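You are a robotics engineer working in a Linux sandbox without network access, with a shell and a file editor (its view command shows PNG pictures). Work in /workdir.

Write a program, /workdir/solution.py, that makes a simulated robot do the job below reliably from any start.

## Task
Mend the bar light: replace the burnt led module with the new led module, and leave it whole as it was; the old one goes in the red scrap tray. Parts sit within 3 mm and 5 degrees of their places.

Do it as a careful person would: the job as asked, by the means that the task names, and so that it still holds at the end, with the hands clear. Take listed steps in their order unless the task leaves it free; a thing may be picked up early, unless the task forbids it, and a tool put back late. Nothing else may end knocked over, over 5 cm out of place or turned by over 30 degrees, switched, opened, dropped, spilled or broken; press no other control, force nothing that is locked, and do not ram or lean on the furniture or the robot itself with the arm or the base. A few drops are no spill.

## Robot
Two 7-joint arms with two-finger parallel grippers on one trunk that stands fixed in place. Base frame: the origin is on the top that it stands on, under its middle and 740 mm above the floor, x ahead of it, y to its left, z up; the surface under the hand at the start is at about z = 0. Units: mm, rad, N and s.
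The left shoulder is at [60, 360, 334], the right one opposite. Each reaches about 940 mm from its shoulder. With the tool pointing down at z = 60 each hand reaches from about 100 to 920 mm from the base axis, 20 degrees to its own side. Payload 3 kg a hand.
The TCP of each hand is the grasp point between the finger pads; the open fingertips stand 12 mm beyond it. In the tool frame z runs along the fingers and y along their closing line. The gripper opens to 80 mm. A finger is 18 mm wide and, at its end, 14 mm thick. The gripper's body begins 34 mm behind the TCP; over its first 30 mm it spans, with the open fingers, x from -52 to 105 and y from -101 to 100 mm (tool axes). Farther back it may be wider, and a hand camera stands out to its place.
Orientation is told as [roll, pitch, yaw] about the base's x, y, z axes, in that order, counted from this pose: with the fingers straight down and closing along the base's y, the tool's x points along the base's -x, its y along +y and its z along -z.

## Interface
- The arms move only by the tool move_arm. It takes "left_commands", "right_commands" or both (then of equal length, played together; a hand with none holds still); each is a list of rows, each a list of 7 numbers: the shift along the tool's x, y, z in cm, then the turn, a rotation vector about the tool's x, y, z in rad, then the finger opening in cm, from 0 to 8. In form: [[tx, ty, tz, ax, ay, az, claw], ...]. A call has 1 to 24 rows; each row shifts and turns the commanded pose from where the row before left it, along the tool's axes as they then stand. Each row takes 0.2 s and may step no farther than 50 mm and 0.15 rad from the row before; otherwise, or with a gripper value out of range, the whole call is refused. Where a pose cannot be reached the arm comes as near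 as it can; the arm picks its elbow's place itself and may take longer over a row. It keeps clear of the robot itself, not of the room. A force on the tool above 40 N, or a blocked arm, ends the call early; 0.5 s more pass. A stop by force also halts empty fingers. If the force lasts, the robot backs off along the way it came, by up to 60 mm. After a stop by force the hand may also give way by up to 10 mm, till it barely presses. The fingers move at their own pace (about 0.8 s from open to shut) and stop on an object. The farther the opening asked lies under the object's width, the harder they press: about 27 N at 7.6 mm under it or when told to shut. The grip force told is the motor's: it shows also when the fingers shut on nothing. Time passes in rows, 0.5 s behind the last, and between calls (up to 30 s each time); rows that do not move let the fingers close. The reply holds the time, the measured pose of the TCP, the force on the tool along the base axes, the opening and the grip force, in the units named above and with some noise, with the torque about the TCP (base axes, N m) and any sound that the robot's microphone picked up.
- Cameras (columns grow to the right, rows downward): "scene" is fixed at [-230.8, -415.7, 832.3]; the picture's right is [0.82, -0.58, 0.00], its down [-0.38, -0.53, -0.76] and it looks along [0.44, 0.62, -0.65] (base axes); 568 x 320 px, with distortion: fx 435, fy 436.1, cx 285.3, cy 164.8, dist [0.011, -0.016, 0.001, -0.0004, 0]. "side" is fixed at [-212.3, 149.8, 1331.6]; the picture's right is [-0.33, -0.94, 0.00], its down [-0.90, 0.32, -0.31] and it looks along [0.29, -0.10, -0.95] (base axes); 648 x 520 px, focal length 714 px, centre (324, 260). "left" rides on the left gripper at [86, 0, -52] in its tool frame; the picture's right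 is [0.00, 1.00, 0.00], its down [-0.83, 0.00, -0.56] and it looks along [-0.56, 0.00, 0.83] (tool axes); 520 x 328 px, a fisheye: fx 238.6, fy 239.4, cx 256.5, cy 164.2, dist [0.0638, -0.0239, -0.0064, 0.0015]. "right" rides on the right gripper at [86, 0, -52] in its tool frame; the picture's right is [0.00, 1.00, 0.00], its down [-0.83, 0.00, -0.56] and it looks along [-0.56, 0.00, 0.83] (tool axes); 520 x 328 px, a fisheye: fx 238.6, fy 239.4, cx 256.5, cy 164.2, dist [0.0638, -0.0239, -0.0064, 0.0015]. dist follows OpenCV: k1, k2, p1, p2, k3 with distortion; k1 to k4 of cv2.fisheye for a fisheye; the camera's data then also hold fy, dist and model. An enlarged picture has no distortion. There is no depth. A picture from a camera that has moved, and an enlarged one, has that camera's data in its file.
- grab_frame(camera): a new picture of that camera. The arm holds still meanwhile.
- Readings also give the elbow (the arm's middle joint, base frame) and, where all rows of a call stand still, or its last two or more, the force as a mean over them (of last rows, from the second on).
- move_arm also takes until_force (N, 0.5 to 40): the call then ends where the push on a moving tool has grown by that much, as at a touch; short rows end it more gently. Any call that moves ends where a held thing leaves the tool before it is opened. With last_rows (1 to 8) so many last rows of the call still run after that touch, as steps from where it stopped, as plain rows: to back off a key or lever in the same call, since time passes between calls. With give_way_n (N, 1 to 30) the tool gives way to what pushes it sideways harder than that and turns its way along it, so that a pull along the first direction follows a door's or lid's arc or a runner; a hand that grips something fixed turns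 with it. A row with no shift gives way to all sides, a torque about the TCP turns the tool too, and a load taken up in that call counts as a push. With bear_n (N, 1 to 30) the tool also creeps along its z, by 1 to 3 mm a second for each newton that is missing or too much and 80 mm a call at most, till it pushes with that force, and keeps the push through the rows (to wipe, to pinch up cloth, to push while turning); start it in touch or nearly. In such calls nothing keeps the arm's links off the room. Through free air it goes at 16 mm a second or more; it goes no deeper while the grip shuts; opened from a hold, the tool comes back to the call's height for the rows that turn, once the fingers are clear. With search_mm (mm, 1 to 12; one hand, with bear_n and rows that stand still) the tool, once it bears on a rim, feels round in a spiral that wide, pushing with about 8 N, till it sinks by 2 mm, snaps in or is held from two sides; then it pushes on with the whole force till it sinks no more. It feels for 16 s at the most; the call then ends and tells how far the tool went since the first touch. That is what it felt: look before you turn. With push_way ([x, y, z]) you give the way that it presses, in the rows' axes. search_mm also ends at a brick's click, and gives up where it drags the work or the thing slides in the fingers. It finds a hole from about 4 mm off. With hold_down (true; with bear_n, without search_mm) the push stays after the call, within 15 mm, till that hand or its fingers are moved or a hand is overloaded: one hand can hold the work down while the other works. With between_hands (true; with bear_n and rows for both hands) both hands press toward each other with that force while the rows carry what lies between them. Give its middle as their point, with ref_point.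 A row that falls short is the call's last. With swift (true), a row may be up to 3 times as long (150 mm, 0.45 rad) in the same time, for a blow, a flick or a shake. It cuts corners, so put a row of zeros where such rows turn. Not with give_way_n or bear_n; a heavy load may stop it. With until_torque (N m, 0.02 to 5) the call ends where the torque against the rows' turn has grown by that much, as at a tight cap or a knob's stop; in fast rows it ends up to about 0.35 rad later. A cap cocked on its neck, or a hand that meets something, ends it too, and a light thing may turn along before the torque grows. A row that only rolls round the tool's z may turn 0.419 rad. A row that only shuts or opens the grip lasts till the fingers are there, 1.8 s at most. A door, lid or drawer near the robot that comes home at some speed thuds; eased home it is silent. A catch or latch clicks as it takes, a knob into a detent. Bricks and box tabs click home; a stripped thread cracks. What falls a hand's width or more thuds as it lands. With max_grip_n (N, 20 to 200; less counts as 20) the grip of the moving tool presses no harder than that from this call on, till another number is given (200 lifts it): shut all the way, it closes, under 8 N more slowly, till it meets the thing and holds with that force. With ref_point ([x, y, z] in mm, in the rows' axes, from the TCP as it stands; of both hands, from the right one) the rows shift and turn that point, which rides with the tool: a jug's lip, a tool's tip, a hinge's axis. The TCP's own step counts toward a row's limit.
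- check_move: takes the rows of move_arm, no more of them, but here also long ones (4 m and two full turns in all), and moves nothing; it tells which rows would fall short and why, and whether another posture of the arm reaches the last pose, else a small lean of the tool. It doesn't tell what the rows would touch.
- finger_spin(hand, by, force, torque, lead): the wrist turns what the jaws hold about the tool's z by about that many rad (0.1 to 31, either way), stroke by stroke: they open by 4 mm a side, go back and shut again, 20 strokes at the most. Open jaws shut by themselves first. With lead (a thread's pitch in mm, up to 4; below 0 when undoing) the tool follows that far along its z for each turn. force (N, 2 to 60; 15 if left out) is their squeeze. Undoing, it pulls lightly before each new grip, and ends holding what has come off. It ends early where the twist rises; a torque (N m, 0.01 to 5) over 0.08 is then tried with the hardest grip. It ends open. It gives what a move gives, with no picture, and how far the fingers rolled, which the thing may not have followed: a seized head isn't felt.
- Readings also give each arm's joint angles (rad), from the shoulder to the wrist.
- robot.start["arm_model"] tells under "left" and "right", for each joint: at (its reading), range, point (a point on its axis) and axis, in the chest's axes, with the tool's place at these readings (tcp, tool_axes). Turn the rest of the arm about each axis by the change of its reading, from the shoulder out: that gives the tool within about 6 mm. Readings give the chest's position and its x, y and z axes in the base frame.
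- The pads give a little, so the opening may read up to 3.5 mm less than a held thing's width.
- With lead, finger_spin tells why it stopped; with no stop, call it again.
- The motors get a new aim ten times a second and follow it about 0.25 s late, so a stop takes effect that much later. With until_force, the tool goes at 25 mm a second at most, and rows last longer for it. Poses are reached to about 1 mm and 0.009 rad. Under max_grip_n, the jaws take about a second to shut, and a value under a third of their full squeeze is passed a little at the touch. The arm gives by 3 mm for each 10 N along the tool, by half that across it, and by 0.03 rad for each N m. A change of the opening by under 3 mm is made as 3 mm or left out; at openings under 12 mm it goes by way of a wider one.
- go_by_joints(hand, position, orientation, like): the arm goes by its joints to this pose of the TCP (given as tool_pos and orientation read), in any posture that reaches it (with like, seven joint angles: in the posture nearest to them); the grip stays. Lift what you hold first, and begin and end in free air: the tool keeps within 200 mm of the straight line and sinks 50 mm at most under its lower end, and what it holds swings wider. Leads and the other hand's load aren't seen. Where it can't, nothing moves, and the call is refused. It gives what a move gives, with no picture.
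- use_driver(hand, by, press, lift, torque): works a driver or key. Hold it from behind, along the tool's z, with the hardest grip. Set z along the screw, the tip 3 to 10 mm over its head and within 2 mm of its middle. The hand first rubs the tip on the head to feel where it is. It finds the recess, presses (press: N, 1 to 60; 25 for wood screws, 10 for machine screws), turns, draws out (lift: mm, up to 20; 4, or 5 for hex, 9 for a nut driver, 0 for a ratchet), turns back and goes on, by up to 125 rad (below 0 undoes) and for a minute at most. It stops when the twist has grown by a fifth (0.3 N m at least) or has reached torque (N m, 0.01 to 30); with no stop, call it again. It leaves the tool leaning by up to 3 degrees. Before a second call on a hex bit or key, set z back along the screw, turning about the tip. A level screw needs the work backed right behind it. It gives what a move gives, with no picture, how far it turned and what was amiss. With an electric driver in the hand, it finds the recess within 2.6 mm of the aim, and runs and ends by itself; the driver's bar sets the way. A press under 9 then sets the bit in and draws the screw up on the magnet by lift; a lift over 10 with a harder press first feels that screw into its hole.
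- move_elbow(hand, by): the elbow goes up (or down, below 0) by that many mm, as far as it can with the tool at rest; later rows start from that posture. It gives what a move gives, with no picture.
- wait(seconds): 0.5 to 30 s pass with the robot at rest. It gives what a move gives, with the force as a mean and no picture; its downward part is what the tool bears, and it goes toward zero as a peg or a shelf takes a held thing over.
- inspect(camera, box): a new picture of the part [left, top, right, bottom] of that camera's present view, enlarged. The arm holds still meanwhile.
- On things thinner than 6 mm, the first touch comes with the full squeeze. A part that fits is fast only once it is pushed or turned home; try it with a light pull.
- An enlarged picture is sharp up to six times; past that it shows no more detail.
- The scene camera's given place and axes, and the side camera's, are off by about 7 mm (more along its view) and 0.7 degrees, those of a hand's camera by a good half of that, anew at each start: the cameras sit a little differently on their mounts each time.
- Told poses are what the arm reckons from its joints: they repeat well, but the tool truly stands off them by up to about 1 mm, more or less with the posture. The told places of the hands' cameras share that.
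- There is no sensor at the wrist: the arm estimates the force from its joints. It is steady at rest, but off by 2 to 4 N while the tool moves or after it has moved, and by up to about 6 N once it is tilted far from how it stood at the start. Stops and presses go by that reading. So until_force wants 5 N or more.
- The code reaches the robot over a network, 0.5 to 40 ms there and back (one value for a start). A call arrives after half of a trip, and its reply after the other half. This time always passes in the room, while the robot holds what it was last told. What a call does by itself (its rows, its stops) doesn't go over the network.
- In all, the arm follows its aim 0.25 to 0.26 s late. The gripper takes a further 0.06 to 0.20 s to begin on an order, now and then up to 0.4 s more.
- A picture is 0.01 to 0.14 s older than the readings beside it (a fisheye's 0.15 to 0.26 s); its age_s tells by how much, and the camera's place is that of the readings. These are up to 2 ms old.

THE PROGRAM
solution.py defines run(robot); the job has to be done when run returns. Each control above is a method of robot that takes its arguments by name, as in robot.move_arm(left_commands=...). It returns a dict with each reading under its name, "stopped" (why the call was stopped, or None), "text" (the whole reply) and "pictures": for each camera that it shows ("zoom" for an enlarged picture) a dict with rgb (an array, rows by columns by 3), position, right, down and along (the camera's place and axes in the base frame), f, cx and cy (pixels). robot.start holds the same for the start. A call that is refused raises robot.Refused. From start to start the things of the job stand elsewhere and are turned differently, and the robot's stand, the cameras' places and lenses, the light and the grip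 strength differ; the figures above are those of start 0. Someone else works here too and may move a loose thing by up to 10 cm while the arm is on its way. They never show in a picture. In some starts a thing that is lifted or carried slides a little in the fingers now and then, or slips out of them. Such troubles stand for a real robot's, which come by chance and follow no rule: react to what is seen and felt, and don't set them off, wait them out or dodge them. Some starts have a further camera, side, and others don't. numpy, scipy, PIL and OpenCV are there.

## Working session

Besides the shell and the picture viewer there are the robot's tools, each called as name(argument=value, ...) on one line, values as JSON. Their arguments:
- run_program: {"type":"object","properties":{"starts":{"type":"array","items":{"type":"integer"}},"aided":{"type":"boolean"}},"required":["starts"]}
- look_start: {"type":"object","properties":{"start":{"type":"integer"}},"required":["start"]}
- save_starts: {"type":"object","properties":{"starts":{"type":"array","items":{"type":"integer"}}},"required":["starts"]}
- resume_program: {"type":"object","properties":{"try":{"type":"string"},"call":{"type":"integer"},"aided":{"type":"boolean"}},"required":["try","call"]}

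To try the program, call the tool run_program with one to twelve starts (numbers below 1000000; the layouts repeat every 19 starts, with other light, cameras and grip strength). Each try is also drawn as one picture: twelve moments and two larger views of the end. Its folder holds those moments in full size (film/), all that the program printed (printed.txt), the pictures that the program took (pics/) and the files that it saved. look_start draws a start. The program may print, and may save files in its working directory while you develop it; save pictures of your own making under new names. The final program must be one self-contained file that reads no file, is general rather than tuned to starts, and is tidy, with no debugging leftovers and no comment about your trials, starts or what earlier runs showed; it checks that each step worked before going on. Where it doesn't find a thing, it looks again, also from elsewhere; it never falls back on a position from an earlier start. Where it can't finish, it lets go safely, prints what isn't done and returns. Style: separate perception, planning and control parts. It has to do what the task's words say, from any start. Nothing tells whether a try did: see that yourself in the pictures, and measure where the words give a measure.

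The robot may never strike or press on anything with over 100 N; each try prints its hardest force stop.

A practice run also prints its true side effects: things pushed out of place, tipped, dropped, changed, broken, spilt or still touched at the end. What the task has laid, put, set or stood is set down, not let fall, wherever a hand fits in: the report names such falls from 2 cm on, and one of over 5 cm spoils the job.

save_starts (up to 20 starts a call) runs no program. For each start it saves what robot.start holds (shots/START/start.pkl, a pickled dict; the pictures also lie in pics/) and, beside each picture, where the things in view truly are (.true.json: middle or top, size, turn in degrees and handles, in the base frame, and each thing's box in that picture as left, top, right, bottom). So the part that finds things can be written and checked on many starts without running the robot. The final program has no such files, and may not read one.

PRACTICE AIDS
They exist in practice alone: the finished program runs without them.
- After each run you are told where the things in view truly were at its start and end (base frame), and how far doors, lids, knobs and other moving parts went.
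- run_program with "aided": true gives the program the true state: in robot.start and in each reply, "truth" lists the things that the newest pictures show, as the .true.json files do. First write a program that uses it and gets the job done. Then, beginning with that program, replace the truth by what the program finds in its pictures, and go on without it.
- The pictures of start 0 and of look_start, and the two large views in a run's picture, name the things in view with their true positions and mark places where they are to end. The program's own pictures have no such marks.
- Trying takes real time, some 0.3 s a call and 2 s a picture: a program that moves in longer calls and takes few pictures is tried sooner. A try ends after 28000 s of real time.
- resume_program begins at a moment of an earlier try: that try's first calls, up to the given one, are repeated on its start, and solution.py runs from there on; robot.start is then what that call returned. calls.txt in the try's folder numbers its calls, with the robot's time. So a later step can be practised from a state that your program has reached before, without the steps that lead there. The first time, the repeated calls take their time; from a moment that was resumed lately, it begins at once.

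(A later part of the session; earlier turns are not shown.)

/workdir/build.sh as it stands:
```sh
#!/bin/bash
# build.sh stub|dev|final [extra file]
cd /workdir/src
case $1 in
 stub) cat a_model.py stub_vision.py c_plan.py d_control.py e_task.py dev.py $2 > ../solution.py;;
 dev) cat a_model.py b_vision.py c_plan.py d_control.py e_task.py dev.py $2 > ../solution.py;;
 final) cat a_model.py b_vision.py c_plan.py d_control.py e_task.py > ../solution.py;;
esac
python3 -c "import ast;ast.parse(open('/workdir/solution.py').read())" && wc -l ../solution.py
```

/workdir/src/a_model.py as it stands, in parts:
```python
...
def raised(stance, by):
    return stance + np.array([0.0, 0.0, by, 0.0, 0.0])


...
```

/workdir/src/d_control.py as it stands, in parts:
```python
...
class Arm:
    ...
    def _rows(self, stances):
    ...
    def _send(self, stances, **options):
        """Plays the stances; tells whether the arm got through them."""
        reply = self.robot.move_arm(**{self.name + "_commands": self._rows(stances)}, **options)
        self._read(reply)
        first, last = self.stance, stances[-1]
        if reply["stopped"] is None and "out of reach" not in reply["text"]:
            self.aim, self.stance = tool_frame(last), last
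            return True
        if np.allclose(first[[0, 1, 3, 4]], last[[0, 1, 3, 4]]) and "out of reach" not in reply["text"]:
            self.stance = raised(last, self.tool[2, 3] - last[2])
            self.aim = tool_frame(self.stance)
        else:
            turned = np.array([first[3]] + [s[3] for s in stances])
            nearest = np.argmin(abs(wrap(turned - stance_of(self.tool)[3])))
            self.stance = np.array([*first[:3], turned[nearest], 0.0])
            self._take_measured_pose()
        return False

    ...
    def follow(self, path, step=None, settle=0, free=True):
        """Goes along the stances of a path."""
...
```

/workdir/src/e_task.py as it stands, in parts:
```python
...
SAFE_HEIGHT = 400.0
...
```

run_program(starts=[0,5], aided=true)

```text
start 0: the program ran to its end; ended at 349 s after 259 calls; force stops 0; side effects: none; picture: runs/013_start0/film.png
truly, at the start (base frame, mm): bar light housing middle [241.0, 62.0, 26.0], turned -73.0 degrees; led module middle [218.0, 242.0, 17.0], turned -71.0 degrees; glare frame middle [241.0, 62.0, 25.0], turned -73.0 degrees; opal diffuser middle [241.0, 62.0, 36.0], turned -73.0 degrees; end clip middle [211.0, 160.0, 52.0], turned -73.0 degrees; end clip middle [272.0, -37.0, 52.0], turned -73.0 degrees; scrap top [230.0, -290.0, 4.0], turned -90.0 degrees; leaflet middle [447.0, 95.0, 133.0], turned -93.0 degrees; black antistatic tote middle [500.0, 440.0, 28.0], turned -91.0 degrees; red scrap tray middle [230.0, -290.0, 15.0], turned -90.0 degrees; module rest middle [218.0, 242.0, 6.0], turned 19.0 degrees; price list book middle [500.0, -410.0, 8.0], turned -94.0 degrees
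truly, at the end (base frame, mm): bar light housing middle [241.0, 61.0, 26.0], turned -73.0 degrees; led module middle [241.0, 60.0, 21.0], turned -73.0 degrees; glare frame middle [241.0, 60.0, 25.0], turned -73.0 degrees; opal diffuser middle [241.0, 60.0, 36.0], turned -73.0 degrees; end clip middle [210.0, 159.0, 52.0], turned -73.0 degrees; end clip middle [271.0, -38.0, 52.0], turned -73.0 degrees; burnt led module middle [230.0, -290.0, 9.0], turned 179.0 degrees; scrap top [230.0, -290.0, 4.0], turned -90.0 degrees; cream tape roll middle [300.0, -700.0, 24.0], turned -90.0 degrees; boxed spare lens middle [140.0, -825.0, 20.0], turned -84.0 degrees; boxed suction cups middle [220.0, -940.0, 17.0], turned -87.0 degrees; black antistatic tote middle [500.0, -780.0, 28.0], turned -85.0 degrees; price list book middle [500.0, 810.0, 8.0], turned -96.0 degrees
#45 pick left end clip g0/0.0; aside
#67 pick right end clip g0/0.0; aside
#95 pick right cover g10/3.1; aside
slot 0
#119 pick left burnt module g0/0.0;   hold off burnt module [ 1.6 -0.5  0.2] tilt 0
scrap
#146 pick right new module g0/3.1; seat
#173 pick right cover g10/3.1; seat
#195 pick left end clip g0/0.0;   hold off end clip [-0.3 -0.3  1.3] tilt 0
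seat
#225 pick right end clip g0/0.0; seat
calls 259 checks 57 failed 0 pics 45 t 348.8 real 425 cpu 6

start 5: the program ran to its end; ended at 115 s after 126 calls; force stops 0; side effects: none; picture: runs/013_start5/film.png
truly, at the start (base frame, mm): bar light housing middle [209.0, -60.0, 26.0], turned -83.0 degrees; led module middle [240.0, 233.0, 17.0], turned -51.0 degrees; glare frame middle [209.0, -60.0, 25.0], turned -83.0 degrees; opal diffuser middle [209.0, -60.0, 36.0], turned -83.0 degrees; end clip middle [197.0, 42.0, 52.0], turned -83.0 degrees; end clip middle [222.0, -163.0, 52.0], turned -83.0 degrees; scrap top [230.0, -290.0, 4.0], turned -90.0 degrees; leaflet middle [427.0, 25.0, 133.0], turned -94.0 degrees; price list book middle [500.0, -410.0, 8.0], turned -94.0 degrees; red scrap tray middle [230.0, -290.0, 15.0], turned -90.0 degrees; black antistatic tote middle [500.0, 440.0, 28.0], turned -91.0 degrees
truly, at the end (base frame, mm): bar light housing middle [209.0, -60.0, 26.0], turned -83.0 degrees; led module middle [240.0, 233.0, 17.0], turned -51.0 degrees; glare frame middle [209.0, -60.0, 25.0], turned -83.0 degrees; opal diffuser middle [209.0, -60.0, 36.0], turned -83.0 degrees; end clip middle [199.0, 130.0, 8.0], turned -90.0 degrees; end clip middle [103.0, -120.0, 8.0], turned 0.0 degrees; scrap top [230.0, -290.0, 4.0], turned -90.0 degrees; module rest middle [240.0, 233.0, 6.0], turned 39.0 degrees; leaflet middle [427.0, 25.0, 133.0], turned -94.0 degrees; cream tape roll middle [300.0, -700.0, 24.0], turned -90.0 degrees; boxed spare lens middle [140.0, -825.0, 20.0], turned -84.0 degrees; red scrap tray middle [230.0, -290.0, 15.0], turned -90.0 degrees; boxed suction cups middle [220.0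, -940.0, 17.0], turned -87.0 degrees; black antistatic tote middle [500.0, -780.0, 28.0], turned -85.0 degrees; black antistatic tote middle [500.0, 440.0, 28.0], turned -91.0 degrees
#45 pick left end clip g0/0.0; aside
  hold off end clip [0.3 0.  0.1] tilt 1
#67 pick left end clip g0/3.1; aside
#89 pick left cover g10/0.0; #95 pick left cover g25/0.0; #101 pick right cover g10/3.1; #107 pick left cover g-15/0.0; #113 pick right cover g25/3.1; #119 pick left cover g10/3.1; setback: neither arm can move the cover
Not finished: the left arm was stopped on its way
calls 126 checks 57 failed 36 pics 20 t 115.0 real 160 cpu 4
```

```bash
cd /workdir && grep -v '^      ' runs/013_start5/log.txt | awk 'NR>=56' | sed 's/ move_arm//' | cut -c1-250 | head -40; tail -3 runs/013_start5/log.txt | cut -c1-250; grep -n 'snap\|set_down' runs/013_start0/log.txt | cut -c1-200
```

```text
72 t=91.1 left pick/follow pos=[196.9, 41.7, 83.3] o=[0.005, -0.002, -1.447] F=[0.5, 1.1, 0.8] open=59.6   
73 t=94.2 left pick/lower pos=[196.9, 42.6, 58.4] o=[-0.003, 0.002, -1.449] F=[1.0, 0.2, -0.8] open=59.6   
74 t=96.2 left pick/close/set_claw pos=[196.7, 42.6, 58.4] o=[-0.003, 0.002, -1.449] F=[0.9, 0.7, 0.7] open=43.9   
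75 t=97.2 left pick/close/set_claw pos=[196.7, 42.6, 58.4] o=[-0.003, 0.002, -1.449] F=[1.4, -0.1, -0.5] open=43.7   
76 t=98.5 left pick/unsnap/follow pos=[196.8, 42.6, 60.0] o=[-0.002, 0.0, -1.454] F=[1.1, -0.4, -1.2] open=43.7  ['heard: pop'] 
77 t=99.8 left pick/follow pos=[196.9, 42.2, 73.7] o=[-0.002, 0.002, -1.452] F=[0.6, -1.1, -2.4] open=43.7   
78 t=101.3 left pick/follow pos=[196.9, 42.0, 98.8] o=[-0.002, 0.0, -1.454] F=[-0.4, -0.7, -0.9] open=43.7   
79 t=101.3 grab_frame left pick/look pos=None o=None F=None open=None   
== place ['left', 'aside', 'g0/3.1']
81 t=103.9 left place/approach/go/follow pos=[198.1, 132.5, 44.7] o=[0.0, -0.003, -1.569] F=[0.5, -1.9, -0.5] open=43.7   
82 t=103.9 grab_frame left place/approach/look pos=None o=None F=None open=None   
84 t=105.2 left place/approach/go/follow pos=[198.1, 132.4, 44.7] o=[0.0, -0.003, -1.569] F=[0.6, -2.0, -0.5] open=43.7   
85 t=108.9 left place/set_down/lower pos=[198.6, 131.6, 14.2] o=[-0.005, 0.005, -1.576] F=[0.4, -0.1, -0.1] open=43.7   
86 t=110.2 left place/let_go/release/set_claw pos=[198.3, 131.6, 13.8] o=[0.0, -0.002, -1.578] F=[0.9, -0.6, 1.0] open=59.6   
87 t=111.4 left place/let_go/follow pos=[198.2, 131.8, 34.2] o=[-0.002, -0.002, -1.571] F=[1.5, -1.2, -0.5] open=59.6   
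88 t=112.6 left place/let_go/follow pos=[198.2, 131.9, 51.3] o=[-0.002, 0.0, -1.571] F=[0.3, -0.3, -0.4] open=59.6   
89 t=112.6 grab_frame left place/confirm/look pos=None o=None F=None open=None   
== pick ['left', 'cover', 'g10/0.0']
90 check pick/go/route/can_follow 'left hand would fall short: row 1, 2 (row 1: joint 4 at its end (1 is at the shoulder); short by 26.0 mm and 0.0 rad; another posture of the arm reaches the last pose)'
91 check pick/go/route/can_follow 'left hand would fall short: row 1, 2 (row 1: joint 4 at its end (1 is at the shoulder); short by 26.0 mm and 0.0 rad; another posture of the arm reaches the last pose)'
92 check pick/go/route/can_follow 'left hand would fall short: row 1, 2 (row 1: joint 4 at its end (1 is at the shoulder); short by 26.0 mm and 0.0 rad; another posture of the arm reaches the last pose)'
93 check pick/go/route/can_follow 'left hand would fall short: row 1, 2 (row 1: joint 4 at its end (1 is at the shoulder); short by 26.0 mm and 0.0 rad; another posture of the arm reaches the last pose)'
94 check pick/go/route/can_follow 'left hand would fall short: row 1, 2 (row 1: joint 4 at its end (1 is at the shoulder); short by 26.0 mm and 0.0 rad; another posture of the arm reaches the last pose)'
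95 check pick/go/route/can_follow 'left hand would fall short: row 1, 2 (row 1: joint 4 at its end (1 is at the shoulder); short by 26.0 mm and 0.0 rad; another posture of the arm reaches the last pose)'
== pick ['left', 'cover', 'g25/0.0']
96 check pick/go/route/can_follow 'left hand would fall short: row 1, 2 (row 1: joint 4 at its end (1 is at the shoulder); short by 26.0 mm and 0.0 rad; another posture of the arm reaches the last pose)'
97 check pick/go/route/can_follow 'left hand would fall short: row 1, 2 (row 1: joint 4 at its end (1 is at the shoulder); short by 26.0 mm and 0.0 rad; another posture of the arm reaches the last pose)'
98 check pick/go/route/can_follow 'left hand would fall short: row 1, 2 (row 1: joint 4 at its end (1 is at the shoulder); short by 26.0 mm and 0.0 rad; another posture of the arm reaches the last pose)'
99 check pick/go/route/can_follow 'left hand would fall short: row 1, 2 (row 1: joint 4 at its end (1 is at the shoulder); short by 26.0 mm and 0.0 rad; another posture of the arm reaches the last pose)'
100 check pick/go/route/can_follow 'left hand would fall short: row 1, 2 (row 1: joint 4 at its end (1 is at the shoulder); short by 26.0 mm and 0.0 rad; another posture of the arm reaches the last pose)'
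101 check pick/go/route/can_follow 'left hand would fall short: row 1, 2 (row 1: joint 4 at its end (1 is at the shoulder); short by 26.0 mm and 0.0 rad; another posture of the arm reaches the last pose)'
== pick ['right', 'cover', 'g10/3.1']
102 check pick/engage/park/go/route/can_follow 'left hand would fall short: row 1, 2, 3 (row 1: joint 4 at its end (1 is at the shoulder); short by 26.0 mm and 0.0 rad; another posture of the arm reaches the last pose)'
103 check pick/engage/park/go/route/can_follow 'left hand would fall short: row 1, 2, 3, 4 (row 1: joint 4 at its end (1 is at the shoulder); short by 26.0 mm and 0.0 rad; another posture of the arm reaches the last pose)'
104 check pick/engage/park/go/route/can_follow 'left hand would fall short: row 1, 2, 3, 4 (row 1: joint 4 at its end (1 is at the shoulder); short by 26.0 mm and 0.0 rad; another posture of the arm reaches the last pose)'
105 check pick/engage/park/go/route/can_follow 'left hand would fall short: row 1, 2, 3, 4 (row 1: joint 4 at its end (1 is at the shoulder); short by 26.0 mm and 0.0 rad; another posture of the arm reaches the last pose)'
106 check pick/engage/park/go/route/can_follow 'left hand would fall short: row 1, 2, 3, 4 (row 1: joint 4 at its end (1 is at the shoulder); short by 26.0 mm and 0.0 rad; another posture of the arm reaches the last pose)'
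107 check pick/engage/park/go/route/can_follow 'left hand would fall short: row 1, 2, 3, 4 (row 1: joint 4 at its end (1 is at the shoulder); short by 26.0 mm and 0.0 rad; another posture of the arm reaches the last pose)'
== pick ['left', 'cover', 'g-15/0.0']
108 check pick/go/route/can_follow 'left hand would fall short: row 1, 2 (row 1: joint 4 at its end (1 is at the shoulder); short by 26.0 mm and 0.0 rad; another posture of the arm reaches the last pose)'
124 check pick/go/route/can_follow 'left hand would fall short: row 1, 2, 3 (row 1: joint 4 at its end (1 is at the shoulder); short by 26.0 mm and 0.0 rad; another posture of the arm reaches the last pose)'
125 check pick/go/route/can_follow 'left hand would fall short: row 1, 2 (row 1: joint 4 at its end (1 is at the shoulder); short by 26.0 mm and 0.0 rad; another posture of the arm reaches the last pose)'
126 t=115.0 move_arm left recover/follow pos=[198.0, 131.7, 52.3] o=[-0.002, -0.002, -1.571] F=[0.3, 0.3, -0.8] open=59.6   OUT OF REACH
52:54 t=68.7 move_arm left pick/unsnap/follow pos=[270.7, -36.1, 59.4] o=[-0.002, -0.002, -1.278] F=[0.7, -0.2, 0.3] open=43.7  ['heard: pop'] 
62:63 t=79.8 move_arm left place/set_down/lower pos=[161.8, -132.2, 14.6] o=[-0.005, 0.0, -1.571] F=[0.0, 2.8, 2.1] open=43.7   
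80:82 t=108.3 move_arm right pick/unsnap/follow pos=[210.7, 160.4, 59.8] o=[-0.002, -0.002, 1.869] F=[-1.0, 1.0, 0.1] open=43.7  ['heard: pop'] 
90:91 t=119.5 move_arm right place/set_down/lower pos=[66.1, 143.8, 14.1] o=[0.0, 0.0, 2.358] F=[-1.5, 0.2, 0.9] open=43.7   
114:112 t=145.6 move_arm right place/set_down/lower pos=[147.4, 33.8, 15.8] o=[0.0, 0.001, 1.831] F=[-2.2, 0.1, 1.1] open=43.5   
144:142 t=187.7 move_arm left place/set_down/lower pos=[229.6, -290.2, 18.9] o=[0.001, 0.002, 3.138] F=[-1.8, 0.1, 1.6] open=25.2   
171:169 t=227.7 move_arm right place/set_down/lower pos=[240.7, 61.3, 30.8] o=[-0.003, 0.001, 1.867] F=[-1.7, 0.1, 3.3] open=25.2   
195:190 t=253.3 move_arm right place/set_down/lower pos=[238.2, 70.8, 35.9] o=[-0.002, -0.002, 1.864] F=[0.1, 0.8, -1.2] open=43.5   
196:191 t=254.2 move_arm right place/set_down/lower pos=[238.6, 70.8, 32.2] o=[-0.002, -0.002, 1.864] F=[-0.2, 0.7, -0.5] open=43.5   
223:218 t=292.3 move_arm left place/set_down/lower pos=[271.5, -37.3, 60.8] o=[0.002, -0.002, -1.276] F=[0.0, 1.8, 2.4] open=43.7 stopped in row 16 (left hand): the force on the tool changed by as muc
224:219 t=294.2 move_arm left place/snap/lower pos=[271.5, -37.3, 60.5] o=[0.003, -0.002, -1.276] F=[-3.2, 7.0, 20.2] open=43.7   
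225:220 t=295.1 move_arm left place/snap/lower pos=[271.4, -37.3, 59.7] o=[0.002, -0.002, -1.276] F=[-3.5, 9.2, 25.7] open=43.9  ['heard: snap'] 
226:221 t=296.3 move_arm left place/snap/follow pos=[271.5, -37.3, 59.7] o=[0.0, -0.002, -1.276] F=[-0.2, 2.4, 5.5] open=43.7   
253:248 t=334.3 move_arm right place/set_down/lower pos=[210.4, 160.2, 59.9] o=[0.005, 0.0, 1.867] F=[-0.9, 1.1, 3.0] open=43.7   
254:249 t=335.8 move_arm right place/snap/lower pos=[210.3, 160.4, 59.6] o=[0.0, -0.002, 1.869] F=[-0.3, -2.1, 15.5] open=43.7   
255:250 t=336.8 move_arm right place/snap/lower pos=[210.2, 160.1, 59.1] o=[0.0, -0.002, 1.869] F=[-0.1, -4.8, 19.7] open=43.9  ['heard: snap'] 
256:251 t=337.9 move_arm right place/snap/follow pos=[210.2, 160.1, 59.1] o=[0.002, -0.002, 1.869] F=[-0.2, 0.0, 3.8] open=43.7   
```

```bash
cd /workdir
cat > src/x_map.py <<'EOF'


def MAIN(job):
    import re, json
    R, L = job.arms
    for arm in job.arms:
        arm.follow([raised(arm.stance, SAFE_HEIGHT - arm.stance[2])])
    out = []
    L.follow([np.array([300, 760, 400, 0.8, 0.0])])
    R.follow([np.array([330, -200, 400, 0.8, 0]), np.array([230, -40, 400, 1.5, 0]), np.array([230, -40, 200, 1.5, 0])])
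    robot = job.eyes.robot._r
    for ang in (-20, -50, -80):
        d = np.array([math.cos(math.radians(ang)), math.sin(math.radians(ang))])
        for z in (26, 58, 88):
            for rel in (-60, -30, 0, 30, 60):
                for pitch in (0, -0.15, -0.3):
                    yaw = math.radians(ang + 180 + rel)
                    radii = np.arange(215, 104, -5)
                    pts = [np.array([*(L.shoulder + d * r), z, yaw, pitch]) for r in radii]
                    rows = R._rows([np.array([230, 40, 150, yaw, 0])] + pts)
                    text = robot.check_move(right_commands=rows)["text"]
                    m = re.search(r"short: row (\d+)", text)
                    r = None if not m else (radii[int(m.group(1)) - 2] if int(m.group(1)) > 1 else 999)
                    out.append((ang, z, rel, pitch, r and int(r), text[-200:]))
    json.dump(out, open("map.json", "w"))
EOF
./build.sh stub x_map.py
```

```text
1236 ../solution.py
```

run_program(starts=[0], aided=true)

```text
start 0: the program ran to its end; ended at 12 s after 139 calls; force stops 0; side effects: none; picture: runs/014_start0/film.png
truly, at the start (base frame, mm): bar light housing middle [241.0, 62.0, 26.0], turned -73.0 degrees; led module middle [218.0, 242.0, 17.0], turned -71.0 degrees; glare frame middle [241.0, 62.0, 25.0], turned -73.0 degrees; opal diffuser middle [241.0, 62.0, 36.0], turned -73.0 degrees; end clip middle [211.0, 160.0, 52.0], turned -73.0 degrees; end clip middle [272.0, -37.0, 52.0], turned -73.0 degrees; scrap top [230.0, -290.0, 4.0], turned -90.0 degrees; leaflet middle [447.0, 95.0, 133.0], turned -93.0 degrees; black antistatic tote middle [500.0, 440.0, 28.0], turned -91.0 degrees; red scrap tray middle [230.0, -290.0, 15.0], turned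 -90.0 degrees; module rest middle [218.0, 242.0, 6.0], turned 19.0 degrees; price list book middle [500.0, -410.0, 8.0], turned -94.0 degrees
truly, at the end (base frame, mm): bar light housing middle [241.0, 62.0, 26.0], turned -73.0 degrees; led module middle [218.0, 242.0, 17.0], turned -71.0 degrees; glare frame middle [241.0, 62.0, 25.0], turned -73.0 degrees; opal diffuser middle [241.0, 62.0, 36.0], turned -73.0 degrees; end clip middle [211.0, 160.0, 52.0], turned -73.0 degrees; end clip middle [272.0, -37.0, 52.0], turned -73.0 degrees; scrap top [230.0, -290.0, 4.0], turned -90.0 degrees; leaflet middle [447.0, 95.0, 133.0], turned -93.0 degrees; red scrap tray middle [230.0, -290.0, 15.0], turned -90.0 degrees; module rest middle [218.0, 242.0, 6.0], turned 19.0 degrees; price list book middle [500.0, 810.0, 8.0], turned -96.0 degrees
calls 4 checks 0 failed 0 pics 0 t 9.2 real 126 cpu 1
```

```bash
cd /workdir && python3 -c "
import json
o=json.load(open('runs/014_start0/map.json'))
print('first failing radius; groups: rel -60,-30,0,30,60; cols: pitch 0,-.15,-.3')
def tag(t):
    return 'a' if 'other arm' in t else 'b' if 'body' in t else 'j' if 'joint' in t else '?'
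for a in (-20,-50,-80):
  for z in (26,58,88):
    print(a,z,' | '.join(' '.join('%4s%s'%(r[4],tag(r[5])) for r in o if r[:3]==[a,z,rel]) for rel in (-60,-30,0,30,60)))
print(o[5][5])
"
```

```text
first failing radius; groups: rel -60,-30,0,30,60; cols: pitch 0,-.15,-.3
-20 26  190b  180b  175b |  150b  145b  140b |  150a  145b  140b |  150a  150b  140b |  185b  180b  175b
-20 58  195a  180b  175b |  155b  145b  140b |  155b  145b  140b |  155b  150a  140a |  190b  180b  175a
-20 88  190b  185b  175b |  180a  145b  140b |  175a  155a  135a |  175a  175a  160a |  190b  195a  185a
-50 26  185b  180b  175b |  155a  145b  140b |  155a  145b  135b |  155a  145b  140b |  190b  180b  175b
-50 58  185b  180b  175b |  175a  145a  140b |  175a  145b  135b |  175a  145b  140b |  190b  180b  175b
-50 88  185b  180b  175b |  180a  150a  140b |  180a  145a  135b |  180a  155a  140b |  190b  185a  175b
-80 26  185b  175b  170b |  155a  145b  140b |  155a  145b  135b |  155a  145b  140b |  190b  185b  175b
-80 58  185b  175b  170b |  175a  145b  140b |  175a  145b  135b |  175a  145a  140b |  190b  180b  175b
-80 88  185a  175b  170b |  185a  150a  140b |  185a  150a  135b |  185a  155a  140b |  190a  180b  175b
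right hand would fall short: row 17, 18, 19, 20, 21, 22, 23, 24 (row 17: the arm would meet the robot's body; short by 3.0 mm and 0.0 rad; no clear posture reaches the last pose from here)
```

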